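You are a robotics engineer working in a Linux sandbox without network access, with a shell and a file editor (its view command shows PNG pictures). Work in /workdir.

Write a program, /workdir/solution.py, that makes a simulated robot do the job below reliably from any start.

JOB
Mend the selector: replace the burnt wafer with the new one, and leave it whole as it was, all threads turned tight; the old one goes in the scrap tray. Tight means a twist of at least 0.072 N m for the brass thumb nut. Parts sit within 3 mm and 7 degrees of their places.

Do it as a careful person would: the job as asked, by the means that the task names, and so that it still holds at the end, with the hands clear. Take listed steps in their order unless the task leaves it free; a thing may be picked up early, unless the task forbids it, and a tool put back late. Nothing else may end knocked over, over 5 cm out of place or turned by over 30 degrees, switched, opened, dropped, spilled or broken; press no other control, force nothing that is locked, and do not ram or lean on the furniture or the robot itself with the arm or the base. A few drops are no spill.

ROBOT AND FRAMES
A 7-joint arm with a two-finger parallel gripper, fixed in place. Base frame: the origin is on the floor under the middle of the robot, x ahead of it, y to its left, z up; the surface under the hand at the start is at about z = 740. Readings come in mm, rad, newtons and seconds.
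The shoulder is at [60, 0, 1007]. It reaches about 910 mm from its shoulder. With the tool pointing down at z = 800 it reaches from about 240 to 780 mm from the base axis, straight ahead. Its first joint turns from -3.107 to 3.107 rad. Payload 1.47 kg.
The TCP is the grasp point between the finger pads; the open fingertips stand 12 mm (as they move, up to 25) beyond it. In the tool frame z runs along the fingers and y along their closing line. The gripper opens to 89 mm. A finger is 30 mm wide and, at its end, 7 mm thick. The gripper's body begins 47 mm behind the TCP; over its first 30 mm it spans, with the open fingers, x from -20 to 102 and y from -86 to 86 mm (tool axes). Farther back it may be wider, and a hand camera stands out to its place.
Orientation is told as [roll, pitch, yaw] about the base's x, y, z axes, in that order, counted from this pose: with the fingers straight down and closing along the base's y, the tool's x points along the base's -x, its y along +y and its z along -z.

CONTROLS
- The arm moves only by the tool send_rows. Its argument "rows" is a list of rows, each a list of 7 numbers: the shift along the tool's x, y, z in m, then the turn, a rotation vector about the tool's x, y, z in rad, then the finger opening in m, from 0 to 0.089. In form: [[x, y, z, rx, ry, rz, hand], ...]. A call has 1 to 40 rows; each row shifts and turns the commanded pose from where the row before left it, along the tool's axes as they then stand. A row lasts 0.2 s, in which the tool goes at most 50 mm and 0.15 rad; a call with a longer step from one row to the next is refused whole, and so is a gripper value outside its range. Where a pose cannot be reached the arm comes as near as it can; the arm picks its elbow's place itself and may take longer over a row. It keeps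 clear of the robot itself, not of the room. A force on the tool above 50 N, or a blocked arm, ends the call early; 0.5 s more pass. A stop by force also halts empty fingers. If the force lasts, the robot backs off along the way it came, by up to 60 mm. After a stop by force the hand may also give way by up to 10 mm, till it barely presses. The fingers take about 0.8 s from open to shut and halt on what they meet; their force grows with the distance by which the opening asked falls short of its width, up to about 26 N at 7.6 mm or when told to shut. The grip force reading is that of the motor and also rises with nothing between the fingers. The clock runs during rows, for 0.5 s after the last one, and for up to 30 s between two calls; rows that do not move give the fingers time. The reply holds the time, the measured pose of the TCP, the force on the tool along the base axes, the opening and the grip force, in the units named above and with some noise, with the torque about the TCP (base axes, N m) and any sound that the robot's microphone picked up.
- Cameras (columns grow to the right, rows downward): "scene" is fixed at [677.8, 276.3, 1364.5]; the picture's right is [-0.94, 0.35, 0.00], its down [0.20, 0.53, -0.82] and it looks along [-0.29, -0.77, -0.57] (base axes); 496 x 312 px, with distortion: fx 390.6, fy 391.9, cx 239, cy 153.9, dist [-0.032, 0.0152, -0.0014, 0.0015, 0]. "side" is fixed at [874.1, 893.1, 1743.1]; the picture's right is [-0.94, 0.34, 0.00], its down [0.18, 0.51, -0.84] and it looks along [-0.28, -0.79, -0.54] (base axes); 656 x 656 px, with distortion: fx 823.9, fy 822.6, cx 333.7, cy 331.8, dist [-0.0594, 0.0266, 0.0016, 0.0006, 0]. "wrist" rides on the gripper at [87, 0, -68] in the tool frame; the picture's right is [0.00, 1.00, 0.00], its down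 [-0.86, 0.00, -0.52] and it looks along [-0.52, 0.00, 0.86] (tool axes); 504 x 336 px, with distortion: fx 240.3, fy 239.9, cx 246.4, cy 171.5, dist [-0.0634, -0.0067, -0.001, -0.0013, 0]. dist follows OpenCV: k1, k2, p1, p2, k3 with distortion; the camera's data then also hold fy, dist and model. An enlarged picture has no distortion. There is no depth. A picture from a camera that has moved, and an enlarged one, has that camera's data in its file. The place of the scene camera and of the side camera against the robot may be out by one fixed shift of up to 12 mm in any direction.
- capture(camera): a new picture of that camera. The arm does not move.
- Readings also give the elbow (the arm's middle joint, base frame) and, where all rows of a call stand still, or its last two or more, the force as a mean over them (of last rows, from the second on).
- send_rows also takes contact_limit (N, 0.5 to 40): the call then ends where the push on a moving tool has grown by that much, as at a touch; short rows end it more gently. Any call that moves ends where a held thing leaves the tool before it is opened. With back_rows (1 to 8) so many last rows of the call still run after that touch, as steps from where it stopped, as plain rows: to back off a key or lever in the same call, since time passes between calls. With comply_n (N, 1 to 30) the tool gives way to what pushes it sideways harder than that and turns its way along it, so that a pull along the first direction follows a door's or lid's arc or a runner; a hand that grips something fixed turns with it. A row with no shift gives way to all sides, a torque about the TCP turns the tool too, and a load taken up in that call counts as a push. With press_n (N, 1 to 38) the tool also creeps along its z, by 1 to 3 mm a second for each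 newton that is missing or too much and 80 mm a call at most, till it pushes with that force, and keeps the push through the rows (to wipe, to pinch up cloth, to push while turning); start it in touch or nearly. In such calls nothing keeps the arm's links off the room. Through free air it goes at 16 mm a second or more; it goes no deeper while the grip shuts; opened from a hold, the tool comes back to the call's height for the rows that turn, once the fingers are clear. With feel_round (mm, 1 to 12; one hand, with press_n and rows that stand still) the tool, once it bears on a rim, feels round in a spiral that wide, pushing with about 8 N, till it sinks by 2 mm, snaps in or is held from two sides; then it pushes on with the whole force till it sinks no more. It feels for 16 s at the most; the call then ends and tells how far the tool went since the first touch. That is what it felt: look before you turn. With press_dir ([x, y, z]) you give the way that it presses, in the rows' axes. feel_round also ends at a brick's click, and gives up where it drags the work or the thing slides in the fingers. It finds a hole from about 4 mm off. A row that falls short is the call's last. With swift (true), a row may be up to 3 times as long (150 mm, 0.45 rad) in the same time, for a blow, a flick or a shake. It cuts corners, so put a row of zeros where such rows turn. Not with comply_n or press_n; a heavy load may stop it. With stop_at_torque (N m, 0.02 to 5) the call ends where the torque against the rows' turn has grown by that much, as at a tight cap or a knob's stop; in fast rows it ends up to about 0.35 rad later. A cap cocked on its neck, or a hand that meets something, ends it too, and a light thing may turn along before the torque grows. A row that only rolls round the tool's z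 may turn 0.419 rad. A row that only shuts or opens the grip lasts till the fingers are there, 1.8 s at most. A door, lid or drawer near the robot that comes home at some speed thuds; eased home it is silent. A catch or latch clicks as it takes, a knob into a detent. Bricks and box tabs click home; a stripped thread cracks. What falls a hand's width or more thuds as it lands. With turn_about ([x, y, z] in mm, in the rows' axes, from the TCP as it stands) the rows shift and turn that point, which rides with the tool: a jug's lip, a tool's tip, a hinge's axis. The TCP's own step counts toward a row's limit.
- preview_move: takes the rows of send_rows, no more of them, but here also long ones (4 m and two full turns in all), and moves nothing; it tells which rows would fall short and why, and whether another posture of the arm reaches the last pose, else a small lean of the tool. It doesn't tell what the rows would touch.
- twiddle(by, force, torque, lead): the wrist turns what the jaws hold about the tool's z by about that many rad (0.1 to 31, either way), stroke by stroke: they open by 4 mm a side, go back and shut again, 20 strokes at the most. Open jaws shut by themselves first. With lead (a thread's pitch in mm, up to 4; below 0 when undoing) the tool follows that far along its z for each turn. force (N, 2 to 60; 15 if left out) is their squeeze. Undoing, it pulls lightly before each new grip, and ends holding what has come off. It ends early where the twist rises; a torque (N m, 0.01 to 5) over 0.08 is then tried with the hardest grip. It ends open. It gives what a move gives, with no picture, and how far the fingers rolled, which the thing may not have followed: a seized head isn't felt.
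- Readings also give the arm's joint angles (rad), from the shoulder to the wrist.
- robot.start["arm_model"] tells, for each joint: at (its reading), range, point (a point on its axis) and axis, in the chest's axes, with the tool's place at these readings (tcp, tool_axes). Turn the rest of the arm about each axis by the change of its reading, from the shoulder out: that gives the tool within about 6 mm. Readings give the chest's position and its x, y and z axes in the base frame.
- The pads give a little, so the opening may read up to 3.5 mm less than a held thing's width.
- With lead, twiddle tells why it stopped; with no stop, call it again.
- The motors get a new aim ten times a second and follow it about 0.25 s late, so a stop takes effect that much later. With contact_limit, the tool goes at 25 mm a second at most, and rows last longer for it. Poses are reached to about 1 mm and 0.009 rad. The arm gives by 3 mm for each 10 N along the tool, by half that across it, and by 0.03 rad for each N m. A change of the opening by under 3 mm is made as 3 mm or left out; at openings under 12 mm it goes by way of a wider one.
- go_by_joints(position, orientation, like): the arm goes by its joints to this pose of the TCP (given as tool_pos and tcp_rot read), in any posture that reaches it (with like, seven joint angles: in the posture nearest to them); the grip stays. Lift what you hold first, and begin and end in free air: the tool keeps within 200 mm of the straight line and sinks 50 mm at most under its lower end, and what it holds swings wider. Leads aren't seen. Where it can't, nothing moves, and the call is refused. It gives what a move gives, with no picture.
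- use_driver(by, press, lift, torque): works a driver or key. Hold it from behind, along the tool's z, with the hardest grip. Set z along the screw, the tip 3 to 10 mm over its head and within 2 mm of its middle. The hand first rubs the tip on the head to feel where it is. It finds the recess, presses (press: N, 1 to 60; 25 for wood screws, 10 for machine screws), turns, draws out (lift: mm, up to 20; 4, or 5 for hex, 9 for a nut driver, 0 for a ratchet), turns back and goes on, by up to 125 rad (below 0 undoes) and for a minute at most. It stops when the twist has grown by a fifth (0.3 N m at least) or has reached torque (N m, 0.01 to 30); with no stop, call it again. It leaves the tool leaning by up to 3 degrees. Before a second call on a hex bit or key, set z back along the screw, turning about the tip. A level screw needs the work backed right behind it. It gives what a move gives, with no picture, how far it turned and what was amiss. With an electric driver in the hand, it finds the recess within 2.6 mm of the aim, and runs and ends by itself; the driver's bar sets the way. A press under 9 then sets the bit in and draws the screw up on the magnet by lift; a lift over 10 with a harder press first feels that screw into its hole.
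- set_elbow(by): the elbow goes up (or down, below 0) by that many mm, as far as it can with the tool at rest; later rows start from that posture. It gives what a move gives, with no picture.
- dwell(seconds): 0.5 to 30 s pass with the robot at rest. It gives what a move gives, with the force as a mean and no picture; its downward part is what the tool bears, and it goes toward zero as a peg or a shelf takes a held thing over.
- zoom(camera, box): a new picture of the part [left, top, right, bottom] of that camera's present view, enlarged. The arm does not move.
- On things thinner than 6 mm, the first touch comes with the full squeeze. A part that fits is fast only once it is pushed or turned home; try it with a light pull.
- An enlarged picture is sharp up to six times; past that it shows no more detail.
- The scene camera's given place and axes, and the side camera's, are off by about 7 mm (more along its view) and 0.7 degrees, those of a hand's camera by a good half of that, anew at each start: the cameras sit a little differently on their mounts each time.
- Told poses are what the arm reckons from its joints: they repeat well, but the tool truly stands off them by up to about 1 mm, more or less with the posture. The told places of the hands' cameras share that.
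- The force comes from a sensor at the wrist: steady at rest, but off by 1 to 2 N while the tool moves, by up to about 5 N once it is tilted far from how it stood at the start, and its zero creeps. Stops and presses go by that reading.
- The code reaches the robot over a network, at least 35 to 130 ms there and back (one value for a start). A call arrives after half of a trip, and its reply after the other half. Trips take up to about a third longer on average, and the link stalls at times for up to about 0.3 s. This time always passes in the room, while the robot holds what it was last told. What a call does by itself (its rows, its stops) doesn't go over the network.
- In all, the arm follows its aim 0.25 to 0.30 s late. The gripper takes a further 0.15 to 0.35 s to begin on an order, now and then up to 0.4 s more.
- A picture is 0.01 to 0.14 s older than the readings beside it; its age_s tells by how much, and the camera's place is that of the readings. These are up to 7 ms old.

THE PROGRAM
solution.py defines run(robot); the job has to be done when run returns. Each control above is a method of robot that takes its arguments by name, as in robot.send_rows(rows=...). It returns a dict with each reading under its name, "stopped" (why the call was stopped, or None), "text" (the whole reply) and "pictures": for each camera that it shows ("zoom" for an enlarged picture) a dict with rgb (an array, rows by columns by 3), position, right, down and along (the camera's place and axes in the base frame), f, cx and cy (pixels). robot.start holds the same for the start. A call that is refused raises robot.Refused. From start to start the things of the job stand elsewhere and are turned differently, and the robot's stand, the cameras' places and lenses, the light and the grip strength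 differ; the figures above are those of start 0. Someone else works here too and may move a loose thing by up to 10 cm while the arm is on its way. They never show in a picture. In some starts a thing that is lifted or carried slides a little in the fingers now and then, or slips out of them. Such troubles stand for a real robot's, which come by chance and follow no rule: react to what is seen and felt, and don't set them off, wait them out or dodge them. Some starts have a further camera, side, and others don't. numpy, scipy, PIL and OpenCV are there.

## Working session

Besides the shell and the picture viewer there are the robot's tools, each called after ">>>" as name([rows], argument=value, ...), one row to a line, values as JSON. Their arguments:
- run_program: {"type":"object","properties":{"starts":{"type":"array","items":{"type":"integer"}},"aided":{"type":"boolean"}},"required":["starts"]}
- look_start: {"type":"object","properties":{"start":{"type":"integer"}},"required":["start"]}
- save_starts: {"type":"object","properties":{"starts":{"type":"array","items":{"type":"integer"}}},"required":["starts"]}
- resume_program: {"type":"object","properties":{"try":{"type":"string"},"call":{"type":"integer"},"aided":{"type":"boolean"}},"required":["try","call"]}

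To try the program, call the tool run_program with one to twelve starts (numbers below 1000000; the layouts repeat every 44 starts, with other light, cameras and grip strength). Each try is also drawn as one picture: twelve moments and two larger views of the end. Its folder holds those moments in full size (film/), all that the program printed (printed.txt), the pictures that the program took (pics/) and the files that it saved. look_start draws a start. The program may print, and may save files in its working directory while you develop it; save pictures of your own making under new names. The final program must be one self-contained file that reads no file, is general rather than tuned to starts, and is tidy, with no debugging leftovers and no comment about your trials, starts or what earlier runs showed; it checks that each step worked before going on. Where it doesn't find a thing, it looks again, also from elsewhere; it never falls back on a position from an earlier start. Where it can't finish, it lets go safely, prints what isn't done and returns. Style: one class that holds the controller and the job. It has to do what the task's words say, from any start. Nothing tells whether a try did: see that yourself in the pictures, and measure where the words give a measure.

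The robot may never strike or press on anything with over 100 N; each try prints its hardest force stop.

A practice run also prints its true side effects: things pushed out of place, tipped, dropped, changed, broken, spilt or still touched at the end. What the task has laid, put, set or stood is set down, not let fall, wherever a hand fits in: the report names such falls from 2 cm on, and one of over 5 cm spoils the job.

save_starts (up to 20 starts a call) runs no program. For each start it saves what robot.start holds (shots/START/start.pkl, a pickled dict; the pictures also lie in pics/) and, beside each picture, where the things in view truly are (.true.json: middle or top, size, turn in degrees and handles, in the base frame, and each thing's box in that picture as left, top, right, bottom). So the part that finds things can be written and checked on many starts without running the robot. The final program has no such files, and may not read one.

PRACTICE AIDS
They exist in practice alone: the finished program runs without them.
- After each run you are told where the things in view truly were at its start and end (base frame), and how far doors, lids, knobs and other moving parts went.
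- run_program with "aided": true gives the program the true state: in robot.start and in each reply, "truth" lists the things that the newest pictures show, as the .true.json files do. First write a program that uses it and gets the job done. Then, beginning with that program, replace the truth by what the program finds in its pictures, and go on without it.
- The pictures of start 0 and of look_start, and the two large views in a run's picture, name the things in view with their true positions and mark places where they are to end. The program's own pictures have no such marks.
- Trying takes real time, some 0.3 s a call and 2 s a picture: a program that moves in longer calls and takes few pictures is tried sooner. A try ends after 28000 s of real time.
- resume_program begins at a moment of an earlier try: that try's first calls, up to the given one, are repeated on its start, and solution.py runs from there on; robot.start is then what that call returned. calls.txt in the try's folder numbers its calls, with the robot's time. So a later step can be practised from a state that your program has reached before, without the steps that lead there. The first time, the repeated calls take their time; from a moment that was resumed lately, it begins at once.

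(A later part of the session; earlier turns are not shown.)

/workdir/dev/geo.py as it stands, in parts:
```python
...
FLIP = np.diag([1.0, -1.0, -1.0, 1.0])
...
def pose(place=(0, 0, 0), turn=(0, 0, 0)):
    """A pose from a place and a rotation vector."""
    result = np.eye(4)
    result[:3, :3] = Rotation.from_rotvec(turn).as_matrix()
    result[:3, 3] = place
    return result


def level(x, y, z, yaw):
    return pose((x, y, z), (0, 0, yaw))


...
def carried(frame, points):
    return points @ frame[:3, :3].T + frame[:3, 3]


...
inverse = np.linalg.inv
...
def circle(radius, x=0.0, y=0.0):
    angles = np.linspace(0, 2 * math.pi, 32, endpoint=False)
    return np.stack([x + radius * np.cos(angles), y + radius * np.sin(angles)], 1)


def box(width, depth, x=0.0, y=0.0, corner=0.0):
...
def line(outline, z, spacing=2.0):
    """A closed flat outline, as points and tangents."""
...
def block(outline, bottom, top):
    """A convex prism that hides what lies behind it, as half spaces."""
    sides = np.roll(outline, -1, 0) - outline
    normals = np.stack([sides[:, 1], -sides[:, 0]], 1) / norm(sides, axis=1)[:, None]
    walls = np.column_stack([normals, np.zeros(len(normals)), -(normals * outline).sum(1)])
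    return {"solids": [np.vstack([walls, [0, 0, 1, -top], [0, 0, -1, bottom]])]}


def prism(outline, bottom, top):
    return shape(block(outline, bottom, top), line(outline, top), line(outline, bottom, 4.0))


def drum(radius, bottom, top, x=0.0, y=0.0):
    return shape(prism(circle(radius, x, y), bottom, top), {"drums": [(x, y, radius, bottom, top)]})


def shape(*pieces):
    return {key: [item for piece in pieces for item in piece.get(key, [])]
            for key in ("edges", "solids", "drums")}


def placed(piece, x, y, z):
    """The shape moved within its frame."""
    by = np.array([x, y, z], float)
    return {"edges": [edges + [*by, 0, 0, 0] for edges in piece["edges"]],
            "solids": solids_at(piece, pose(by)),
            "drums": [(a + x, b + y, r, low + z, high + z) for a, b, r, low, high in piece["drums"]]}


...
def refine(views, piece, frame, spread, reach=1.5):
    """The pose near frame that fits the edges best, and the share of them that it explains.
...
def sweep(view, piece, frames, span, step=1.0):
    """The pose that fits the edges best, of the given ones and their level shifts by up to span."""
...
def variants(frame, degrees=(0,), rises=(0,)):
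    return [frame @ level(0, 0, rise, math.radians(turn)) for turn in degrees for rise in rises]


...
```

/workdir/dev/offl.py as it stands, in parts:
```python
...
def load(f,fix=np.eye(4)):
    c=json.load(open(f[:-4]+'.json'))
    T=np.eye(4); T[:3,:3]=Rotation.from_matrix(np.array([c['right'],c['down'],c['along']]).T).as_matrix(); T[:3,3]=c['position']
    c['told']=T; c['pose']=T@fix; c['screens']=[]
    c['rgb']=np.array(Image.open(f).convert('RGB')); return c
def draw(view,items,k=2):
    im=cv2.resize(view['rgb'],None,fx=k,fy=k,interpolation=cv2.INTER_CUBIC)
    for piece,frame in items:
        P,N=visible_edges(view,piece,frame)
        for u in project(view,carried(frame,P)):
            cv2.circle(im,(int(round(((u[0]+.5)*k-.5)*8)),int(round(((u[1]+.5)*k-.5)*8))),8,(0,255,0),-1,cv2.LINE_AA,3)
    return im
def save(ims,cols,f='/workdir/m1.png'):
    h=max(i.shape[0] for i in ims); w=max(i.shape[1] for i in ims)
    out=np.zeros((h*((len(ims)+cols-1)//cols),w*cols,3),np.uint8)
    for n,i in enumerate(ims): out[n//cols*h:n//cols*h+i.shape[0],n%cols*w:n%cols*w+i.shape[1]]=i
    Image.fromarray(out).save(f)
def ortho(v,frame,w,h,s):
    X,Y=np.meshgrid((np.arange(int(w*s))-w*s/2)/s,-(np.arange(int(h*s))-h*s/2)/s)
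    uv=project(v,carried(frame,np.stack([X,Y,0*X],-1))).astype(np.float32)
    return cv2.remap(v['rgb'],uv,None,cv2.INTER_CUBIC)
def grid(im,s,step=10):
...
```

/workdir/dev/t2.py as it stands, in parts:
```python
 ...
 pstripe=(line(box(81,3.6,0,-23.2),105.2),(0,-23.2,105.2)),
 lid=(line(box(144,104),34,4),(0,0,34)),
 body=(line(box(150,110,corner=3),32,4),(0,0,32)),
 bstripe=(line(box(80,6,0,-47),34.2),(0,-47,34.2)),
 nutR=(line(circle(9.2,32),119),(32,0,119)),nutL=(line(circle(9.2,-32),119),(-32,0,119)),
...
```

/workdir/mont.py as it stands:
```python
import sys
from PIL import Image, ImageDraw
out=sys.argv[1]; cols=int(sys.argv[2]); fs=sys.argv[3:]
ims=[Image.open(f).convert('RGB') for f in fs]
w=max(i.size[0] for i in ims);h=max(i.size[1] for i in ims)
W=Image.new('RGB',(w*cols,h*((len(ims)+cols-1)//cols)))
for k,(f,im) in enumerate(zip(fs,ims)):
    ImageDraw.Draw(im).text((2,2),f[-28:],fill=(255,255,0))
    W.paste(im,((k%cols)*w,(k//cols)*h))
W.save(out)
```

View /workdir/m1.png

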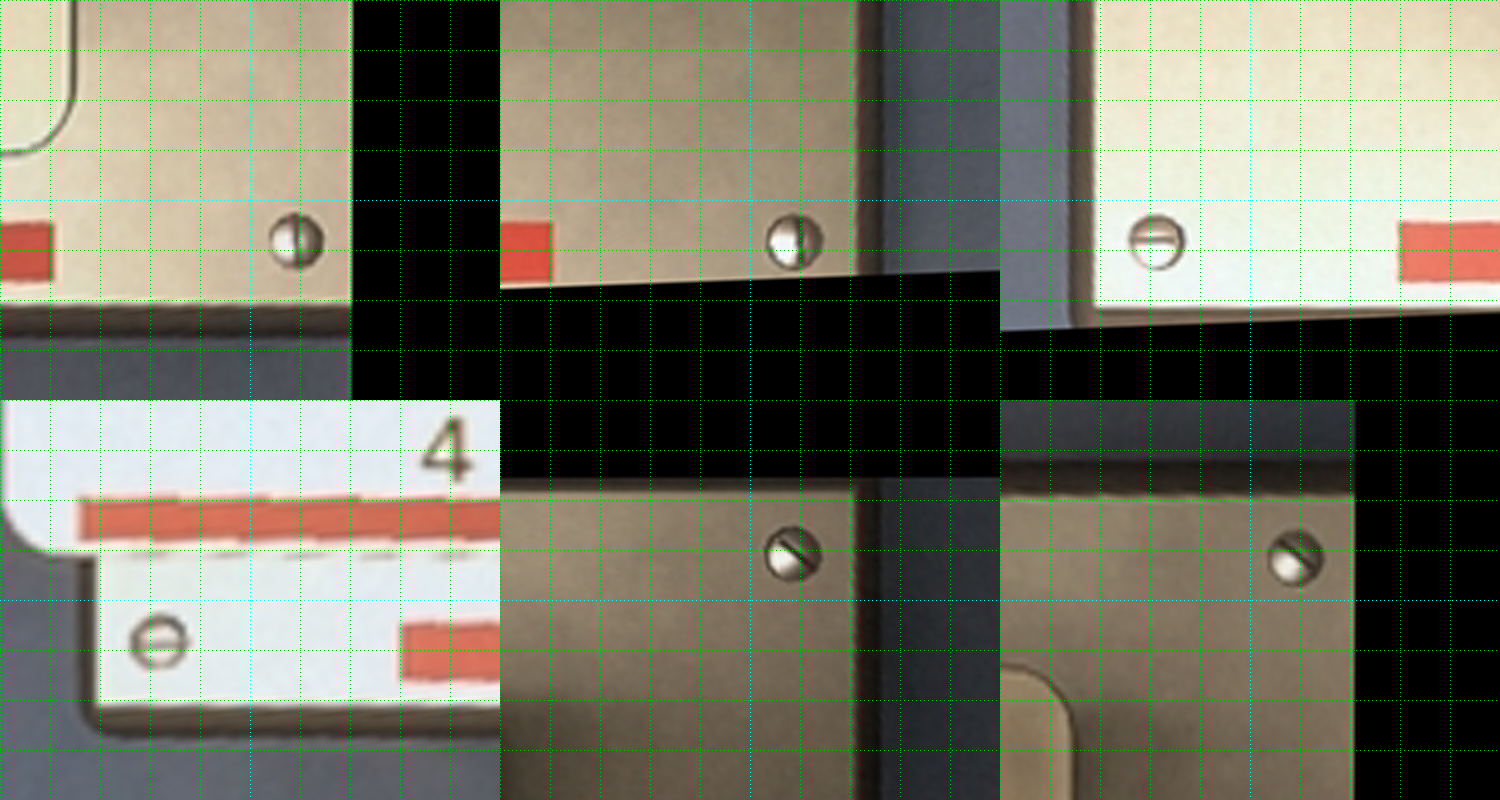

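```bash
cd /workdir/dev && sed -i 's/box(144,104),34,4/box(141,101),34,4/; s/box(80,6,0,-47),34.2),(0,-47,34.2)/box(80.5,6,0,-45.2),34.1),(0,-45.2,34.1)/; s/ body=.*$/ screws=(dict(edges=[np.vstack([line(circle(2.8,a*64.4,b*44.3),34.2)["edges"][0][::3] for a in (1,-1) for b in (1,-1)])]),(0,0,34.2)),/' t2.py && python3 t2.py | grep -v '^      ' && cd .. && rm -f m1.png && python3 mont.py m1.png 3 runs/009_start0/pics/{009,055}_zoom.png runs/010_start0/pics/{059,105,131,172,183,118}_zoom.png runs/010_start0/pics/182_wrist.png
```

```text
0 [477.0, -477.0, 800.0] [0.86 0.88 0.83 0.9  0.92] [ 477.83 -477.88] -134.99 off [-1.91 -1.06  3.57] [ 0.25 -0.2  -0.13] nu [0.07 0.03 0.03]
5 [477.0, -548.0, 800.0] [0.83 0.82 0.84 0.88 0.91] [ 477.23 -547.69] -135.02 off [ 2.24 -0.89 -2.86] [-0.31  0.21 -0.02] nu [0.09 0.11 0.02]
25 [442.0, -583.0, 800.0] [0.87 0.87 0.81 0.9  0.87] [ 441.19 -582.84] -134.89 off [ 3.48 -2.09 -2.8 ] [-0.29  0.15 -0.14] nu [0.05 0.1  0.04]
34 [575.0, 0.0, 800.0] [0.86 0.89 0.85 0.9  0.92] [575.14  -0.67] -90.16 off [-4.68 -1.22 -6.2 ] [0.17 0.09 0.17] nu [0.1  0.05 0.02]
36 [583.0, -442.0, 800.0] [0.86 0.87 0.85 0.85 0.54] [ 583.58 -442.47] -135.15 off [-1.08 -2.24 10.14] [-0.12  0.03 -0.08] nu [0.06 0.05 0.03]
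16 [513.0, -513.0, 800.0] [0.86 0.88 0.85 0.9  0.9 ] [ 512.99 -512.46] -135.0 off [-2.8  -0.04 -5.66] [-0.18 -0.03  0.  ] nu [0.05 0.05 0.03]
plate centre [ -0.01  -0.02 104.9 ] size [91.99 51.86] med 0.37
pstripe centre [ -0.   -23.21 105.07] size [80.55  3.26] med 0.18
lid centre [-0.06 -0.02 33.63] size [141.49 101.22] med 0.23
screws centre [ 0.05  0.06 34.64] size [134.01  93.91] med 0.58
bstripe centre [ -0.05 -45.18  33.92] size [80.47  5.97] med 0.16
nutR centre [ 31.89  -0.03 119.13] size [18.52 18.68] med 0.71
nutL centre [-31.99   0.07 119.29] size [18.24 17.97] med 0.38
holeR centre [ 32.21   0.04 118.89] size [5.62 5.61] med 0.23
holeL centre [-32.13   0.04 118.89] size [5.63 5.58] med 0.31
knob centre [ -0.11  -0.09 128.42] size [22.34 22.5 ] med 0.64
pointer centre [  0.02  -5.98 128.25] size [ 2.26 10.4 ] med 0.25
```

View /workdir/m1.png

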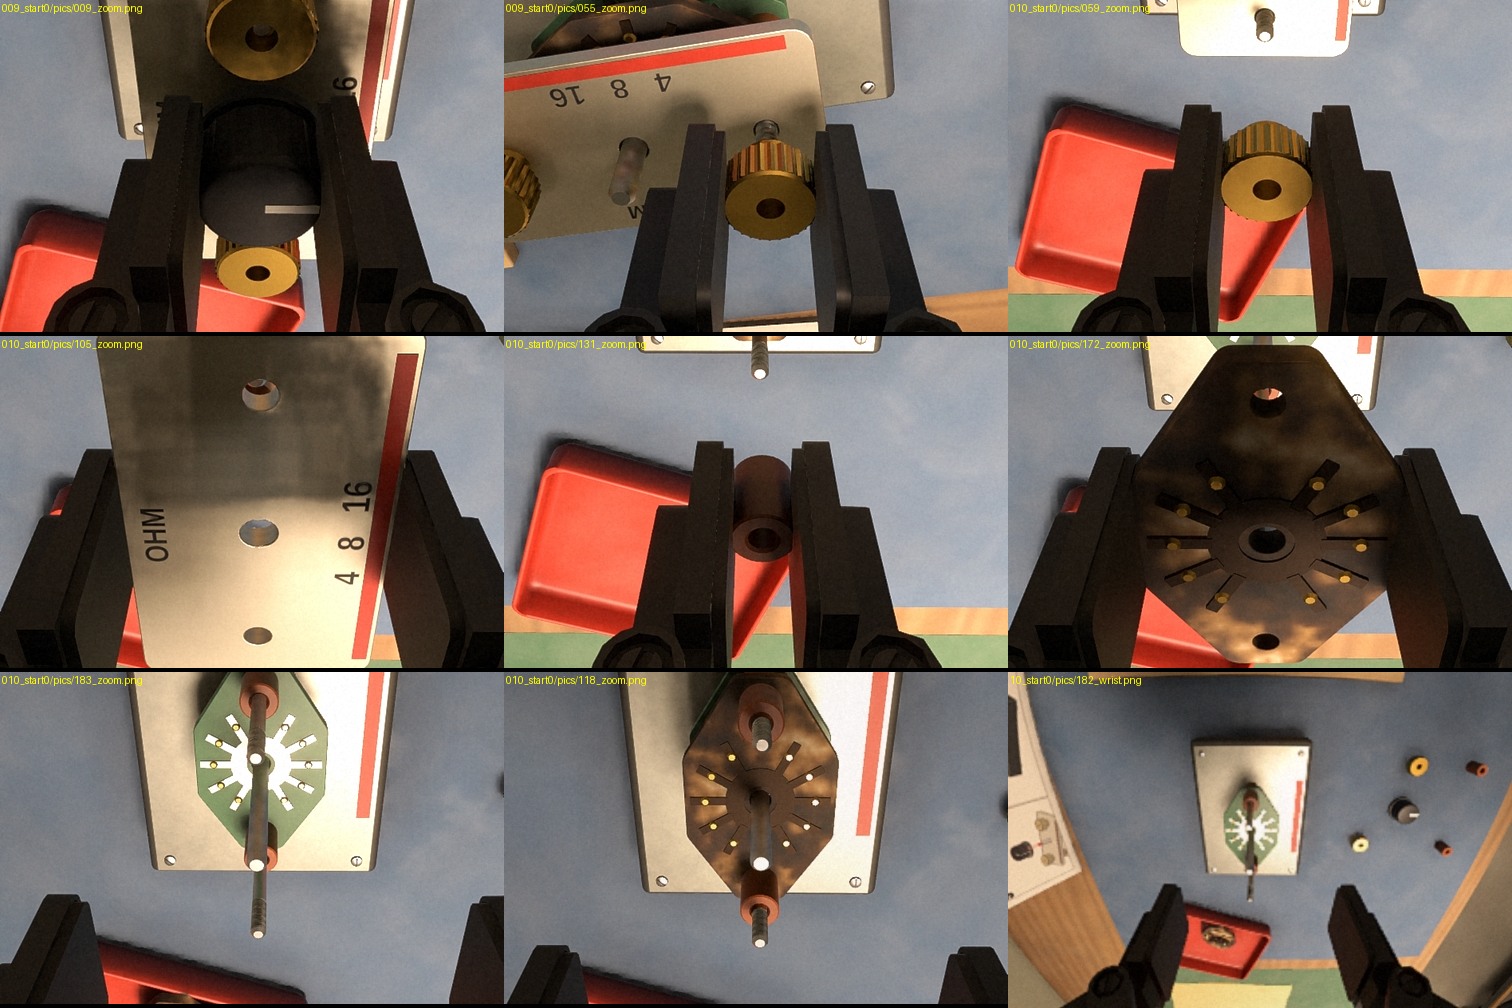

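```bash
cd /workdir/dev && cat > t4.py <<'EOF'
from offl import *
import pickle
np.set_printoptions(suppress=True,precision=2,linewidth=150)
cal=pickle.load(open('cal.pkl','rb'))
X,G=cal[0]
octa=np.array([(40,-9),(40,9),(13,25),(-13,25),(-40,9),(-40,-9),(-13,-25),(13,-25)],float)
holes=lambda z:shape(line(circle(3.1,32),z),line(circle(3.1,-32),z),line(circle(3.6),z))
WAFER=shape(prism(octa,0,6),holes(6))
ims=[]
v=load('../runs/005_start0/pics/017_zoom.png',X)
g=sweep(v,WAFER,variants(level(269,-551,762,math.radians(-136)),(-2,0,2)),8); g,q=refine([v],WAFER,g,[5,5,.3,0,0,.05]); print(g[:3,3],q)
ims.append(grid(ortho(v,g@pose((0,0,6)),90,60,8),8,5))
v=load('../runs/010_start0/pics/183_zoom.png',X)
ims.append(grid(ortho(v,G@pose((0,0,58)),90,60,8),8,5))
def gam(v): v['rgb']=(255*(v['rgb']/255.)**.55).astype(np.uint8); return v
NUT=shape(drum(7,0,4),drum(9.25,4,14),line(circle(2.8),14))
KNOB=shape(drum(13.5,0,3),drum(11.85,3,19),line(circle(11.2),20.3),line(box(2.3,10.4,0,-6),20.3,1))
SP=shape(drum(6,0,18),line(circle(3.1),18))
cam=pose((86.5,0,-69))
def mount():
    c=load('../runs/012_start0/pics/000_wrist.png'); return inverse(level(121.8,-364.7,1029.8,math.pi)@FLIP)@c['told']
M=mount()
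for f,pc,dz in (('009_start0/pics/009',KNOB,30),('010_start0/pics/059',NUT,30.5),('010_start0/pics/131',SP,31)):
    v=gam(load(f'../runs/{f}_zoom.png',X)); T=v['told']@inverse(M)
    g=T@pose((0,0,dz))@FLIP
    g=sweep(v,pc,variants(g,(0,),(-3,-2,-1,0,1,2,3)),3,.5); g,q=refine([v],pc,g,[3,3,3,0,0,.03]); print((inverse(T)@g)[:3,3],q)
    ims.append(draw(v,[(pc,g)],3)[250:780,480:1080])
v=gam(load('../runs/009_start0/pics/022_zoom.png',X)); ims.append(draw(v,[],3)[250:780,480:1080])
save(ims,2)
EOF
rm -f ../m1.png; python3 t4.py
```

```text
[ 269.53 -551.29  762.5 ] 0.778254342715275
[-2.19 -0.52 29.8 ] 0.462805068487564
[-1.77 -0.41 30.71] 0.7552071341036742
[-0.08 -0.44 29.39] 0.6459076566618164
```

View /workdir/m1.png

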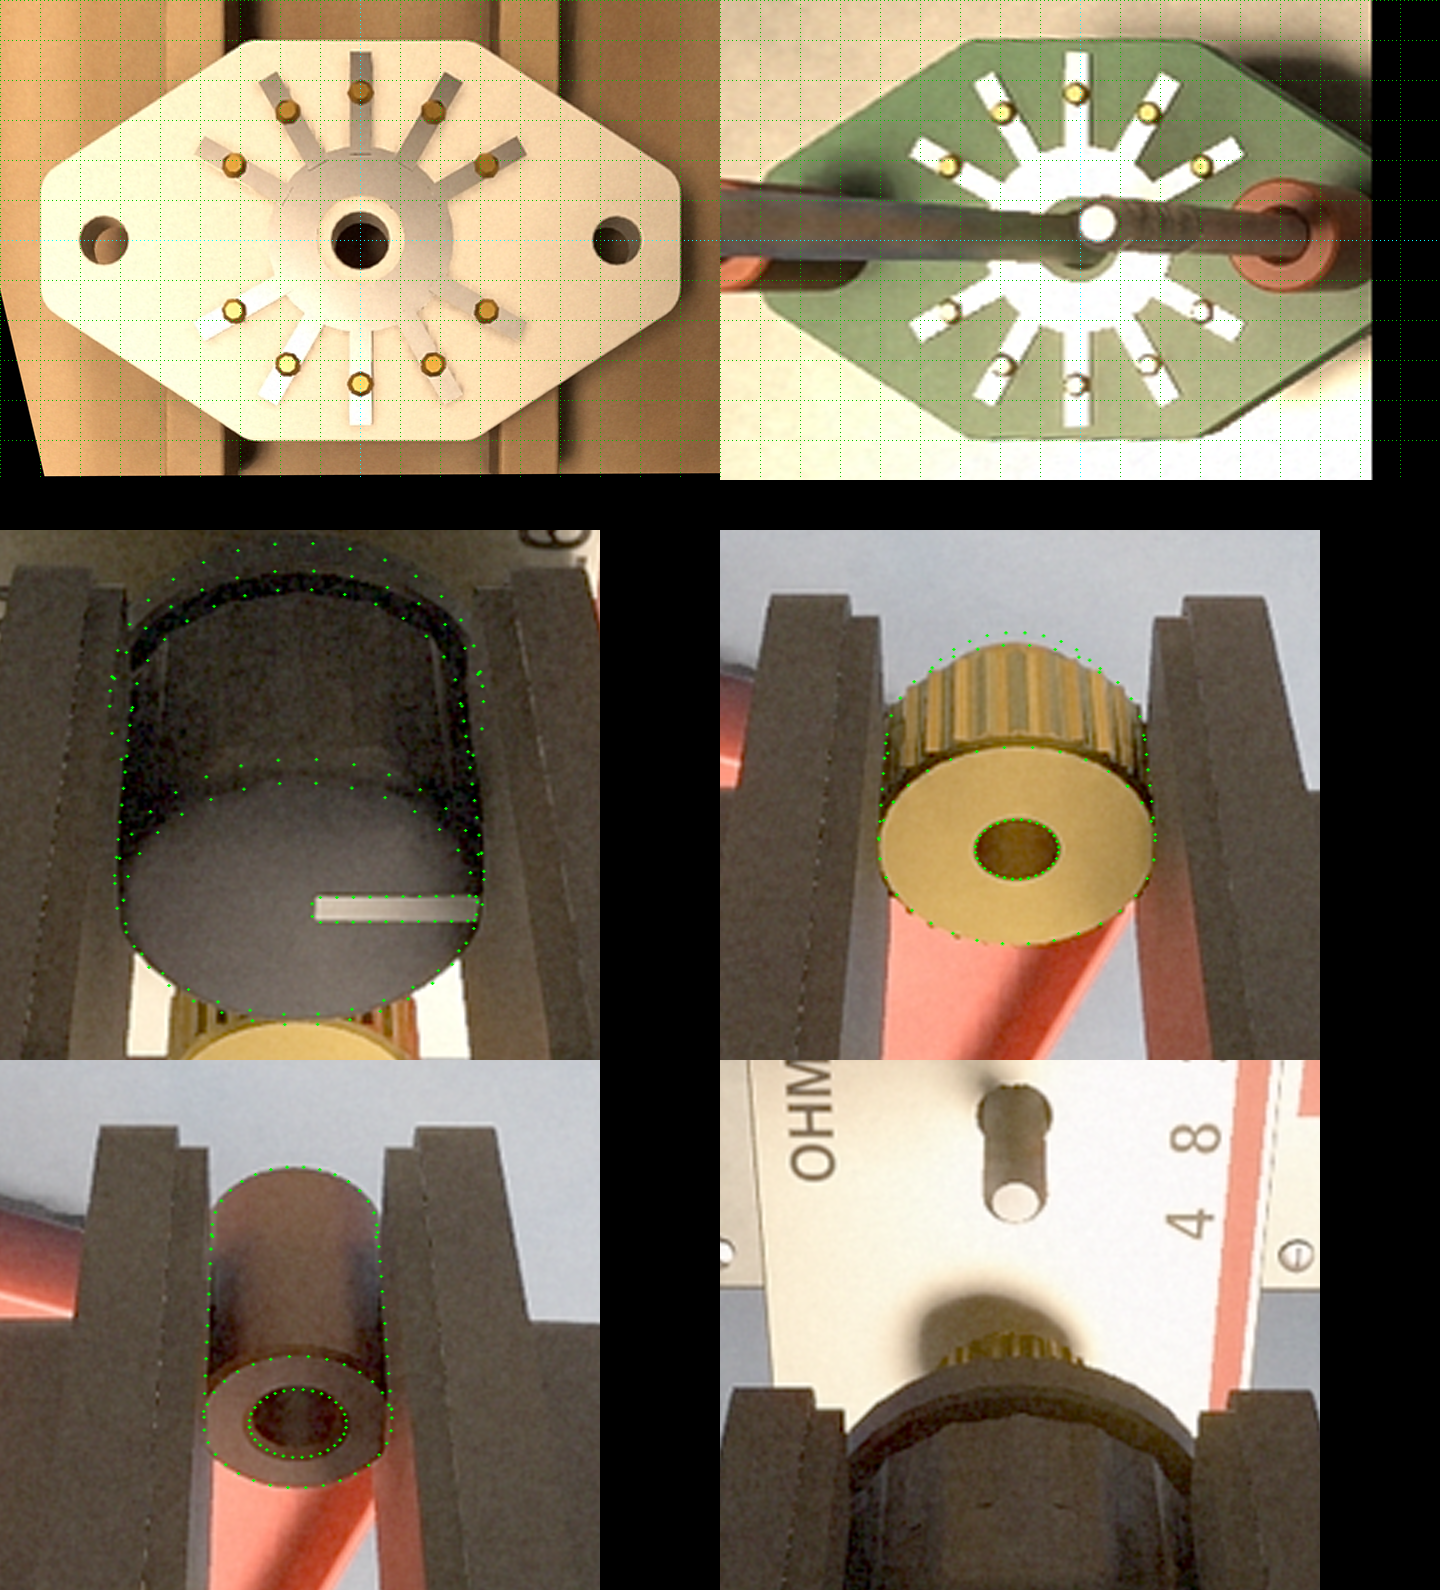

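```bash
cd /workdir/dev && cat > shapes.py <<'EOF'
from geo import *
def rivets(z):
    return shape(*[line(circle(1.5, 18.2 * math.cos(a), 18.2 * math.sin(a))[::4], z)
                   for a in np.radians([30, 60, 90, 120, 150, -30, -60, -90, -120, -150])])
def holes(z):
    return shape(line(circle(3.1, 32), z), line(circle(3.1, -32), z), line(circle(3.5), z))
WAFER = shape(prism(np.array([(40, -8), (40, 8), (14.5, 25), (-14.5, 25),
                              (-40, 8), (-40, -8), (-14.5, -25), (14.5, -25)]), 0, 6), holes(6))
PLATE = shape(prism(box(92, 52, corner=5), 0, 5), holes(5), line(box(80.5, 3.25, 0, -23.2), 5.1))
SPACER = shape(drum(6, 0, 18), line(circle(3.1), 18))
NUT = shape(drum(9.1, 5, 14), block(circle(6.5), 0, 5), line(circle(2.8), 14))
KNOB = shape(drum(13.5, 0, 2), block(circle(11.7), 2, 19), {"drums": [(0, 0, 11.8, 4, 18)]},
             line(circle(11.25), 20.2), line(box(2.3, 10.4, 0, -6), 20.2, 1.0))
BASE = shape(block(box(146, 106), 0, 33.5), line(box(141.3, 101.2), 33.8, 3.0), line(box(80.5, 6, 0, -45.2), 34),
             *[line(circle(2.75, x, y)[::3], 34.4) for x in (-64.3, 64.3) for y in (-44.3, 44.3)])
WHOLE = shape(BASE, placed(PLATE, 0, 0, 100), placed(NUT, 32, 0, 105), placed(NUT, -32, 0, 105), placed(KNOB, 0, 0, 108),
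              {"solids": placed(WAFER,0,0,52)["solids"]+placed(WAFER,0,0,76)["solids"]})
EOF
cat > t5.py <<'EOF'
from offl import *
from shapes import *
import pickle
np.set_printoptions(suppress=True,precision=2,linewidth=150)
cal=pickle.load(open('cal.pkl','rb'))
X,G=cal[0]
c=load('../runs/012_start0/pics/000_wrist.png'); M=inverse(level(121.8,-364.7,1029.8,math.pi)@FLIP)@c['told']
print(M[:3,3])
ims=[]
for f in ('009_start0/pics/003_zoom','009_start0/pics/009_zoom','009_start0/pics/008_wrist','010_start0/pics/183_zoom','010_start0/pics/131_zoom'):
    v=load(f'../runs/{f}.png',X); T=v['told']@inverse(M); print(f,T[:3,3],(inverse(T)@G)[:3,3])
    ims.append(draw(v,[(WHOLE if f[2]=='9' else shape(BASE,placed(WAFER,0,0,52),line(circle(1.8,32),115),line(circle(1.8,-32),115),line(circle(2.2),121)),G)],2)[:,150:850])
save(ims[1:],2)
EOF
rm -f ../m1.png; python3 t5.py; head -c 1200 ../runs/009_start0/printed.txt
```

```text
[ 86.   -0.5 -68.8]
009_start0/pics/003_zoom [ 477.12 -477.9   930.33] [ -0.9    0.58 190.32]
009_start0/pics/009_zoom [ 476.89 -477.97  877.4 ] [ -0.89  -0.44 137.4 ]
009_start0/pics/008_wrist [ 476.89 -477.97  877.4 ] [ -0.89  -0.44 137.4 ]
010_start0/pics/183_zoom [ 459.46 -487.09  930.17] [-19.8   -5.32 190.17]
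010_start0/pics/131_zoom [ 499.42 -455.28  929.16] [ 30.5   -0.27 189.28]
over t 2.8 p [477.2, -477.1, 929.5] r [-0.004, 0.002, 0.789] F [0.1, 0.1, -0.1] M [-0.01, 0.02, 0.0] op 40.3 0.0 stop None
down t 4.9 p [477.0, -477.2, 877.2] r [0.0, 0.0, 0.787] F [0.5, 0.0, 0.2] M [-0.01, 0.07, 0.0] op 40.3 0.1 stop None
grip knob t 6.3 p [477.1, -477.4, 877.3] r [-0.002, 0.0, 0.787] F [1.1, -1.1, 0.1] M [0.01, 0.04, 0.0] op 23.7 25.8 stop None
pull t 7.4 p [477.2, -477.5, 877.3] r [0.0, 0.0, 0.787] F [1.5, -1.1, -3.3] M [-0.04, 0.03, 0.0] op 23.7 25.8 stop None
pull t 9.2 p [477.5, -477.4, 880.2] r [0.0, 0.0, 0.787] F [0.1, -0.3, -0.2] M [0.04, 0.02, 0.0] op 23.7 25.7 stop None
pull t 11.0 p [477.5, -477.5, 883.4] r [0.0, 0.0, 0.787] F [0.2, 0.1, -0.1] M [-0.02, 0.03, 0.0] op 23.7 25.8 stop None
pull t 12.0 p [477.4, -477.4, 885.8] r [0.0, 0.0, 0.787] F [0.3, 0.0, -0.1] M [-0.01, 0.05, 0.01] op 23.7 26.0 stop None
pull t 12.9 p [477.4, -477.4, 887.9] r [0.0, 0.0, 0.787] F [0.0, 0.0, -0.3] M [0.0, 0.01, 0.0] op 23.7 25.8 stop None
pull t 13.9 p [477.2, -477.3, 889.3] r [0.0, 0.0, 0.787] F [-0.1, -0.2, 0.2] M [0.03, -0.01, 0.0] op 23.7 25.4 stop None
pull t 14.9 p [476.9, -477.2, 891.8] r [0.0, 0.0, 0.787] F [0.3, -0.4, 0.1] M [0.06, 0.06, 0.0] op 23.7 25.8 stop N
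```

View /workdir/m1.png

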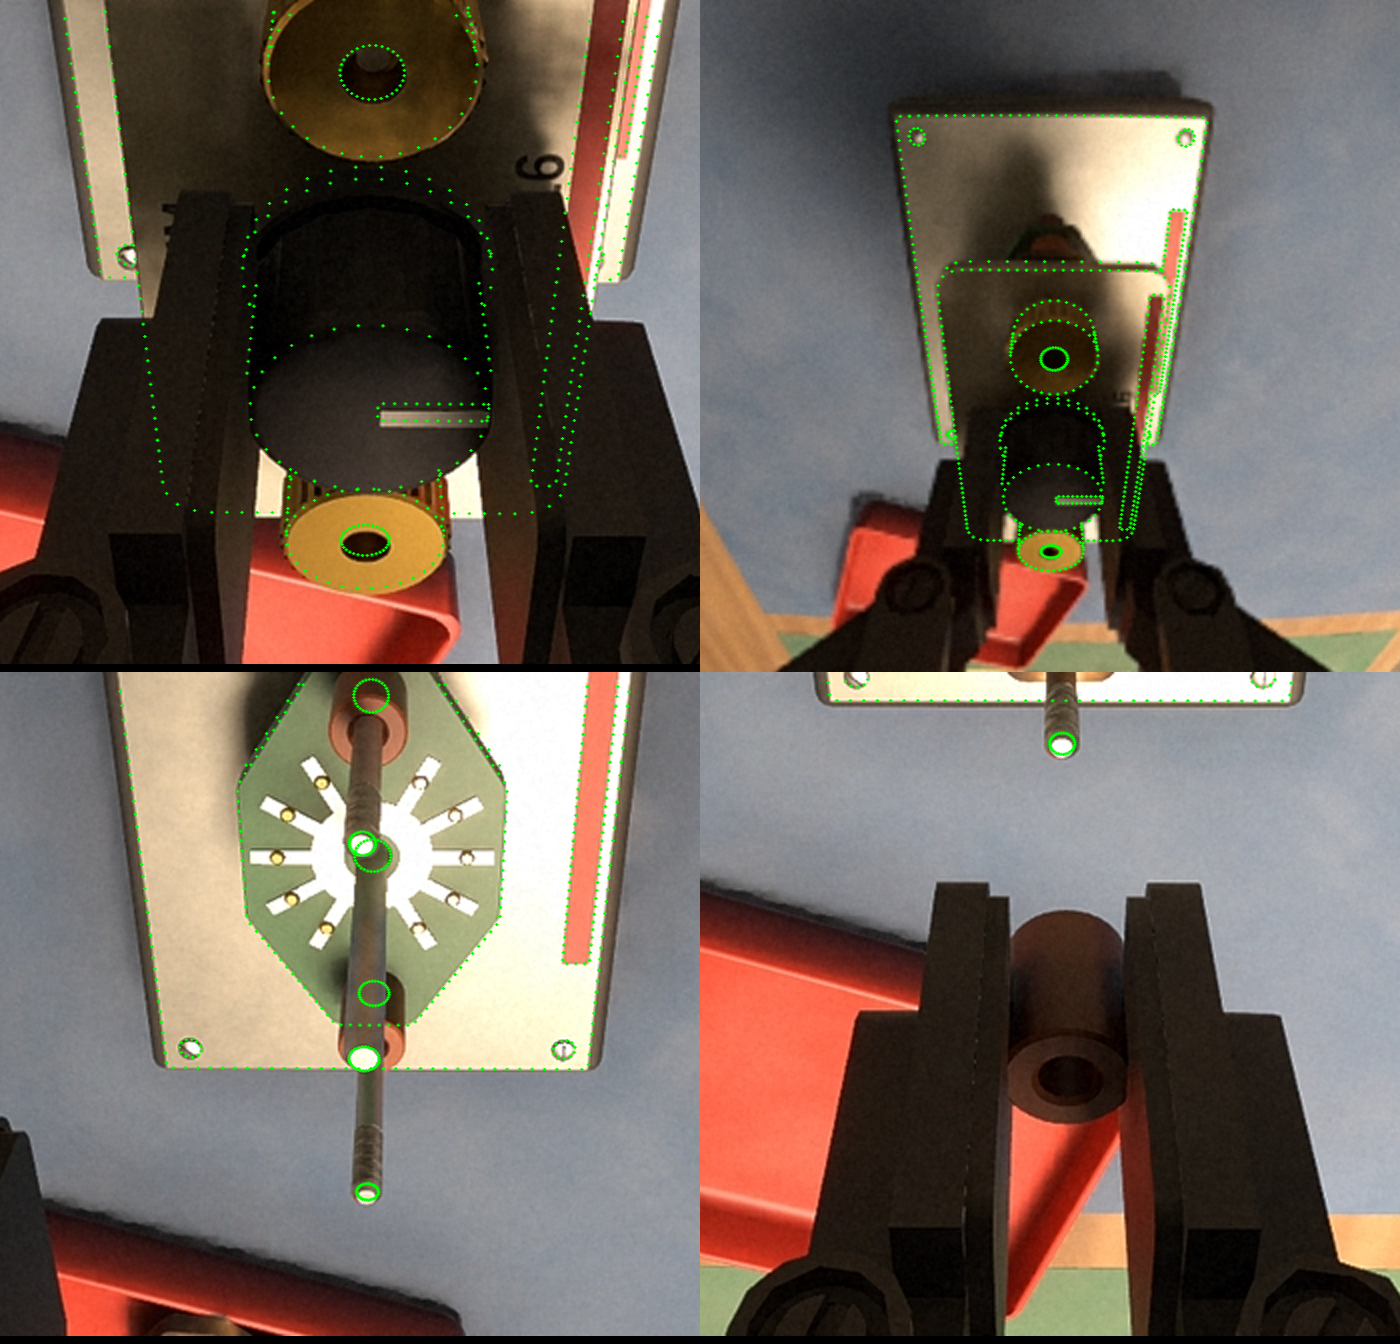

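```bash
cd /workdir/dev && cat > t6.py <<'EOF'
from offl import *
seen={}
for s in range(44):
    T={}
    for f in glob.glob(f'../shots/{s}/**/*.true.json',recursive=True):
        d=json.load(open(f)); d=d if isinstance(d,list) else d.get('things',d)
        for t in d: T[t['name']]=t
    b=T['selector base']; F=inverse(level(*b['centre'][:2],740,math.radians(b['yaw'])))
    def rel(n):
        if n not in T: return '   none   '
        t=T[n]; p=carried(F,np.array(t['centre'],float)); return '%4.0f %4.0f %3.0f r%3.0f'%(p[0],p[1],t['yaw']-b['yaw'],math.hypot(t['centre'][0]-60,t['centre'][1]))
    print(s,'sh %4.0f %4.0f'%tuple(carried(F,np.array([60,0,0.]))[:2]),'| waf',rel('new wafer'),'| tray',rel('scrap tray'),'| leaf',rel('selector leaflet')[:13],[n for n in T if n not in ('switch spacer','green wafer','new wafer','scale plate','brass thumb nut','selector knob','burnt wafer','scrap','parking board','selector base','scrap tray','selector leaflet')] or '')
EOF
python3 t6.py; cd ..; rm -f m1.png; python3 mont.py m1.png 3 runs/012_start{0,5,25,34,36,16}/pics/003_wrist.png
```

```text
Traceback (most recent call last):
  File "/workdir/dev/t6.py", line 8, in <module>
    b=T['selector base']; F=inverse(level(*b['centre'][:2],740,math.radians(b['yaw'])))
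      ~^^^^^^^^^^^^^^^^^
KeyError: 'selector base'
Traceback (most recent call last):
  File "/workdir/mont.py", line 4, in <module>
    ims=[Image.open(f).convert('RGB') for f in fs]
         ~~~~~~~~~~^^^
FileNotFoundError: [Errno 2] No such file or directory: 'runs/012_start34/pics/003_wrist.png'
```

View /workdir/m1.png

```text
The path /workdir/m1.png does not exist. Please provide a valid path.
```

```bash
cd /workdir && cat summ.py | head -20; ls shots/0 shots/0/* | head -20
```

```text
import json,pickle,glob,numpy as np,sys
for s in range(48):
    try: d=pickle.load(open(f'shots/{s}/start.pkl','rb'))
    except: continue
    th={}
    for f in glob.glob(f'shots/{s}/pics/*.true.json'):
        for t in json.load(open(f))['things']:
            th[(t['name'],tuple(t.get('centre',t.get('top'))))]=t
    print(s,list(d['pictures']),d['tool_pos'],d['tcp_rot'],d['chest position'], d['joint angles'])
    o=''
    for k,t in sorted(th.items()):
        if 'spacer' in k[0] or 'nut' in k[0]: continue
        o+=f"   {k[0]} {[int(v) for v in k[1]]} y{t['yaw']:.0f}"
    print(o, ' spacers',sum('spacer' in k[0] for k in th))
shots/0/start.pkl

shots/0:
pics
start.pkl

shots/0/pics:
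000_scene.json
000_scene.png
000_scene.true.json
000_side.json
000_side.png
000_side.true.json
000_wrist.json
000_wrist.png
000_wrist.true.json
```

```bash
cd /workdir/dev && sed -i "s/^    b=T\['selector base'\]/    if 'selector base' not in T and 'scale plate' not in T: print(s,list(T)); continue\n    b=T.get('selector base',T.get('scale plate'))/" t6.py && python3 t6.py; cd ..; rm -f m1.png; python3 mont.py m1.png 3 $(for s in 0 5 25 34 36 16; do ls runs/012_start$s/pics/*wrist.png | sed -n 2p; done)
```

```text
0 sh  -42 -632 | waf  199  -95  -1 r589 | tray    none    | leaf    none    
1 sh    8 -633 | waf  205  -64  -5 r602 | tray    none    | leaf    none    
2 sh -142 -682 | waf  206  -48   4 r724 | tray    none    | leaf    none    
3 sh  -42 -632 | waf  227 -122 -12 r577 | tray    none    | leaf    none    
4 sh -143 -632 | waf  184 -109 -16 r617 | tray    none    | leaf    none    
5 sh  -93 -682 | waf  198  -65  -6 r682 | tray -215   55 -29 r748 | leaf    none    
6 sh  -92 -583 | waf  252  -89  11 r601 | tray -214  -70 -20 r527 | leaf    none    
7 sh  -93 -582 | waf  214 -120  -1 r555 | tray    none    | leaf    none    
8 sh  -93 -682 | waf  209 -136   1 r623 | tray    none    | leaf    none    
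9 sh    8 -633 | waf  229 -126  -5 r553 | tray    none    | leaf    none    
10 sh    7 -583 | waf  188  -92 -18 r523 | tray -196  -37 -14 r582 | leaf    none    
11 sh -143 -583 | waf  187  -38  -6 r636 | tray    none    | leaf    none    
12 sh  -93 -582 | waf  175  -74  -6 r574 | tray    none    | leaf    none    
13 sh    8 -682 | waf  218 -110   9 r610 | tray    none    | leaf    none    
14 sh -143 -632 | waf  260 -124  11 r648 | tray    none    | leaf    none    
15 sh  -93 -582 | waf  225 -143   1 r542 | tray -200  -57   3 r536 | leaf    none    
16 sh  -42 -683 | waf  228 -124   4 r620 | tray -202   44  20 r744 | leaf    none    
17 sh   58 -583 | waf  231  -45   6 r565 | tray    none    | leaf    none    
18 sh  -93 -633 | waf  211  -74  -4 r636 | tray    none    | leaf    none    
19 sh   57 -532 | waf  172 -136  -4 r412 | tray    none    | leaf    none    
20 sh    8 -682 | waf  233  -53  14 r668 | tray    none    | leaf    none    
21 sh    7 -583 | waf  229 -123  15 r510 | tray    none    | leaf    none    
22 sh    7 -583 | waf  236  -40  17 r589 | tray -214   22  -2 r644 | leaf    none    
23 sh  -42 -683 | waf  174  -68  -4 r652 | tray    none    | leaf    none    
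24 sh  -93 -633 | waf  208  -98 -23 r614 | tray    none    | leaf    none    
25 sh -142 -682 | waf  248  -35   1 r756 | tray    none    | leaf    none    
26 sh  -93 -582 | waf  267  -96  12 r605 | tray -215   10  10 r604 | leaf    none    
27 sh    8 -682 | waf  207  -53 -14 r660 | tray    none    | leaf    none    
28 sh   57 -633 | waf  271  -73  15 r599 | tray    none    | leaf    none    
29 sh  -42 -583 | waf  236  -55   6 r597 | tray    none    | leaf    none    
30 sh  -43 -532 | waf  220  -63 -11 r538 | tray    none    | leaf    none    
31 sh    8 -633 | waf  175  -91  -8 r567 | tray -229  -47  18 r632 | leaf    none    
32 sh -142 -633 | waf  220 -122  -5 r626 | tray    none    | leaf    none    
33 sh  -93 -682 | waf  209  -73 -13 r680 | tray    none    | leaf    none    
34 sh   -0 -515 | waf  270  -74  14 r517 | tray    none    | leaf    none    
35 sh  -42 -683 | waf  175  -68 -11 r653 | tray -192  -59 -12 r641 | leaf    none    
36 sh   57 -682 | waf  223  -63   6 r641 | tray -165 -110  -7 r614 | leaf    none    
37 sh  -93 -633 | waf  168  -86  -4 r606 | tray    none    | leaf    none    
38 sh  -93 -682 | waf  182  -52 -22 r687 | tray    none    | leaf    none    
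39 sh    8 -532 | waf  242  -78   8 r511 | tray -216   74  21 r647 | leaf    none    
40 sh -142 -682 | waf  258  -70  24 r732 | tray    none    | leaf    none    
41 sh -142 -532 | waf  255  -66  15 r613 | tray -180   56  -9 r590 | leaf    none    
42 sh   57 -682 | waf  231  -70   7 r637 | tray    none    | leaf    none    
43 sh  -93 -582 | waf  194  -40  -7 r613 | tray    none    | leaf    none    
```

View /workdir/m1.png

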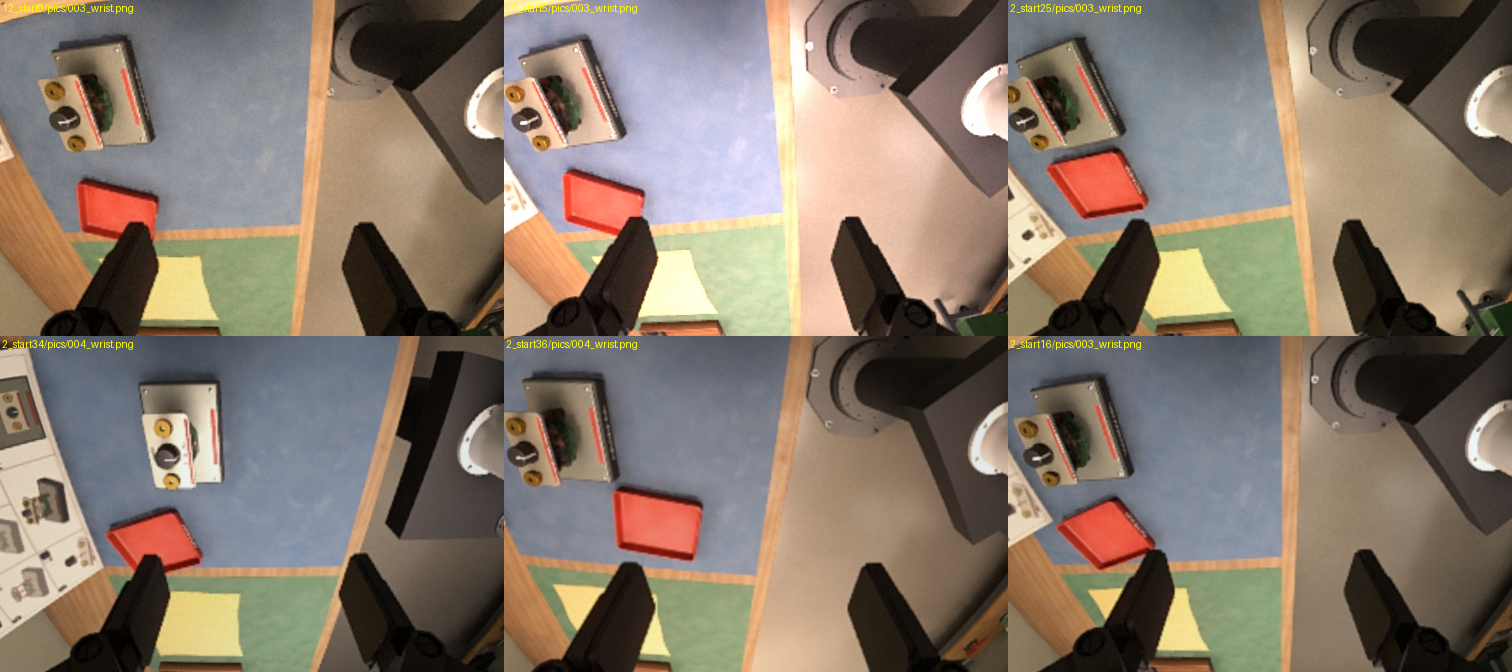

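```bash
cd /workdir/dev && python3 - <<'EOF'
import pickle,numpy as np
from offl import *
import math
for s in (0,5,19,34,36):
    d=pickle.load(open(f'../shots/{s}/start.pkl','rb')); print(s,d['chest position'],d['chest axes'][0],d['arm_model']['joints'][1] if 'joints' in d['arm_model'] else list(d['arm_model']))
print([k for k in d]); print({k:type(v) for k,v in d['pictures']['wrist'].items()})
errs=[]
for s in range(48):
    v=load(f'../shots/{s}/pics/000_scene.png'); rgb=cv2.GaussianBlur(v['rgb'].astype(np.float32),(0,0),1.5)
    blue=(rgb[...,2]-rgb[...,0])/(rgb.sum(2)+30)
    m=cv2.morphologyEx((blue>0.4*np.percentile(blue,97)).astype(np.uint8),cv2.MORPH_OPEN,np.ones((5,5)))
    n,lab,st,ce=cv2.connectedComponentsWithStats(m); k=1+st[1:,4].argmax(); u=ce[k]
    ray=v['pose'][:3,:3]@[(u[0]-v['cx'])/v['f'],(u[1]-v['cy'])/v['f'],1]; P=v['pose'][:3,3]+ray*(740-v['pose'][2,3])/ray[2]
    T={t['name']:t for f in glob.glob(f'../shots/{s}/pics/*.true.json') for t in json.load(open(f))['things']}
    c=T.get('selector base',T.get('scale plate'))['centre']
    errs.append((round(math.degrees(math.atan2(P[1],P[0]-60)-math.atan2(c[1],c[0]-60))),round(float(np.percentile(blue,97)),2)))
print(errs)
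X,G=pickle.load(open('cal.pkl','rb'))[36]
T=json.load(open(glob.glob('../runs/012_start36/truth*.json')[0]))['scrap tray']; F=level(*T['centre'][:2],765,math.radians(T['yaw']))
v=load(sorted(glob.glob('../runs/012_start36/pics/*wrist.png'))[-1],X)
save([grid(ortho(v,F,170,190,4),4),v['rgb']],2)
EOF
```

```text
0 [0.1, -0.0, 1007.1] [1.0, -0.0002, 0.0] ['at', 'range', 'point', 'axis', 'slides', 'tcp', 'tool_axes']
5 [-0.1, -0.0, 1006.9] [1.0, -0.0002, 0.0] ['at', 'range', 'point', 'axis', 'slides', 'tcp', 'tool_axes']
19 [0.2, -0.1, 1007.1] [1.0, -0.0002, 0.0] ['at', 'range', 'point', 'axis', 'slides', 'tcp', 'tool_axes']
34 [-0.0, 0.0, 1007.1] [1.0, 0.0004, 0.0] ['at', 'range', 'point', 'axis', 'slides', 'tcp', 'tool_axes']
36 [-0.1, 0.0, 1007.0] [1.0, -0.0002, 0.0] ['at', 'range', 'point', 'axis', 'slides', 'tcp', 'tool_axes']
['stopped', 'text', 'clock', 'tool_pos', 'tcp_rot', 'ft_force', 'moment', 'opening', 'grip_force', 'joint angles', 'elbow', 'chest position', 'chest axes', 'pictures', 'arm_model']
{'position': <class 'numpy.ndarray'>, 'right': <class 'numpy.ndarray'>, 'down': <class 'numpy.ndarray'>, 'along': <class 'numpy.ndarray'>, 'f': <class 'float'>, 'cx': <class 'float'>, 'cy': <class 'float'>, 'fy': <class 'float'>, 'dist': <class 'numpy.ndarray'>, 'model': <class 'str'>, 'age_s': <class 'float'>, 'rgb': <class 'numpy.ndarray'>}
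[(8, 0.04), (12, 0.05), (8, 0.05), (8, 0.08), (6, 0.03), (3, 0.02), (7, 0.03), (26, 0.0), (8, 0.06), (10, 0.04), (2, 0.05), (5, 0.04), (-23, 0.0), (12, 0.04), (4, 0.06), (6, 0.06), (22, 0.01), (13, 0.04), (11, 0.02), (18, 0.04), (7, 0.04), (10, 0.03), (10, 0.03), (-2, 0.05), (7, 0.03), (1, 0.03), (8, 0.04), (9, 0.04), (7, 0.05), (10, 0.03), (10, 0.05), (11, 0.07), (8, 0.03), (8, 0.03), (4, 0.05), (7, 0.04), (9, 0.04), (9, 0.04), (8, 0.04), (20, 0.03), (8, 0.04), (7, 0.03), (8, 0.05), (11, 0.04), (6, 0.06), (10, 0.06), (4, 0.03), (9, 0.04)]
```

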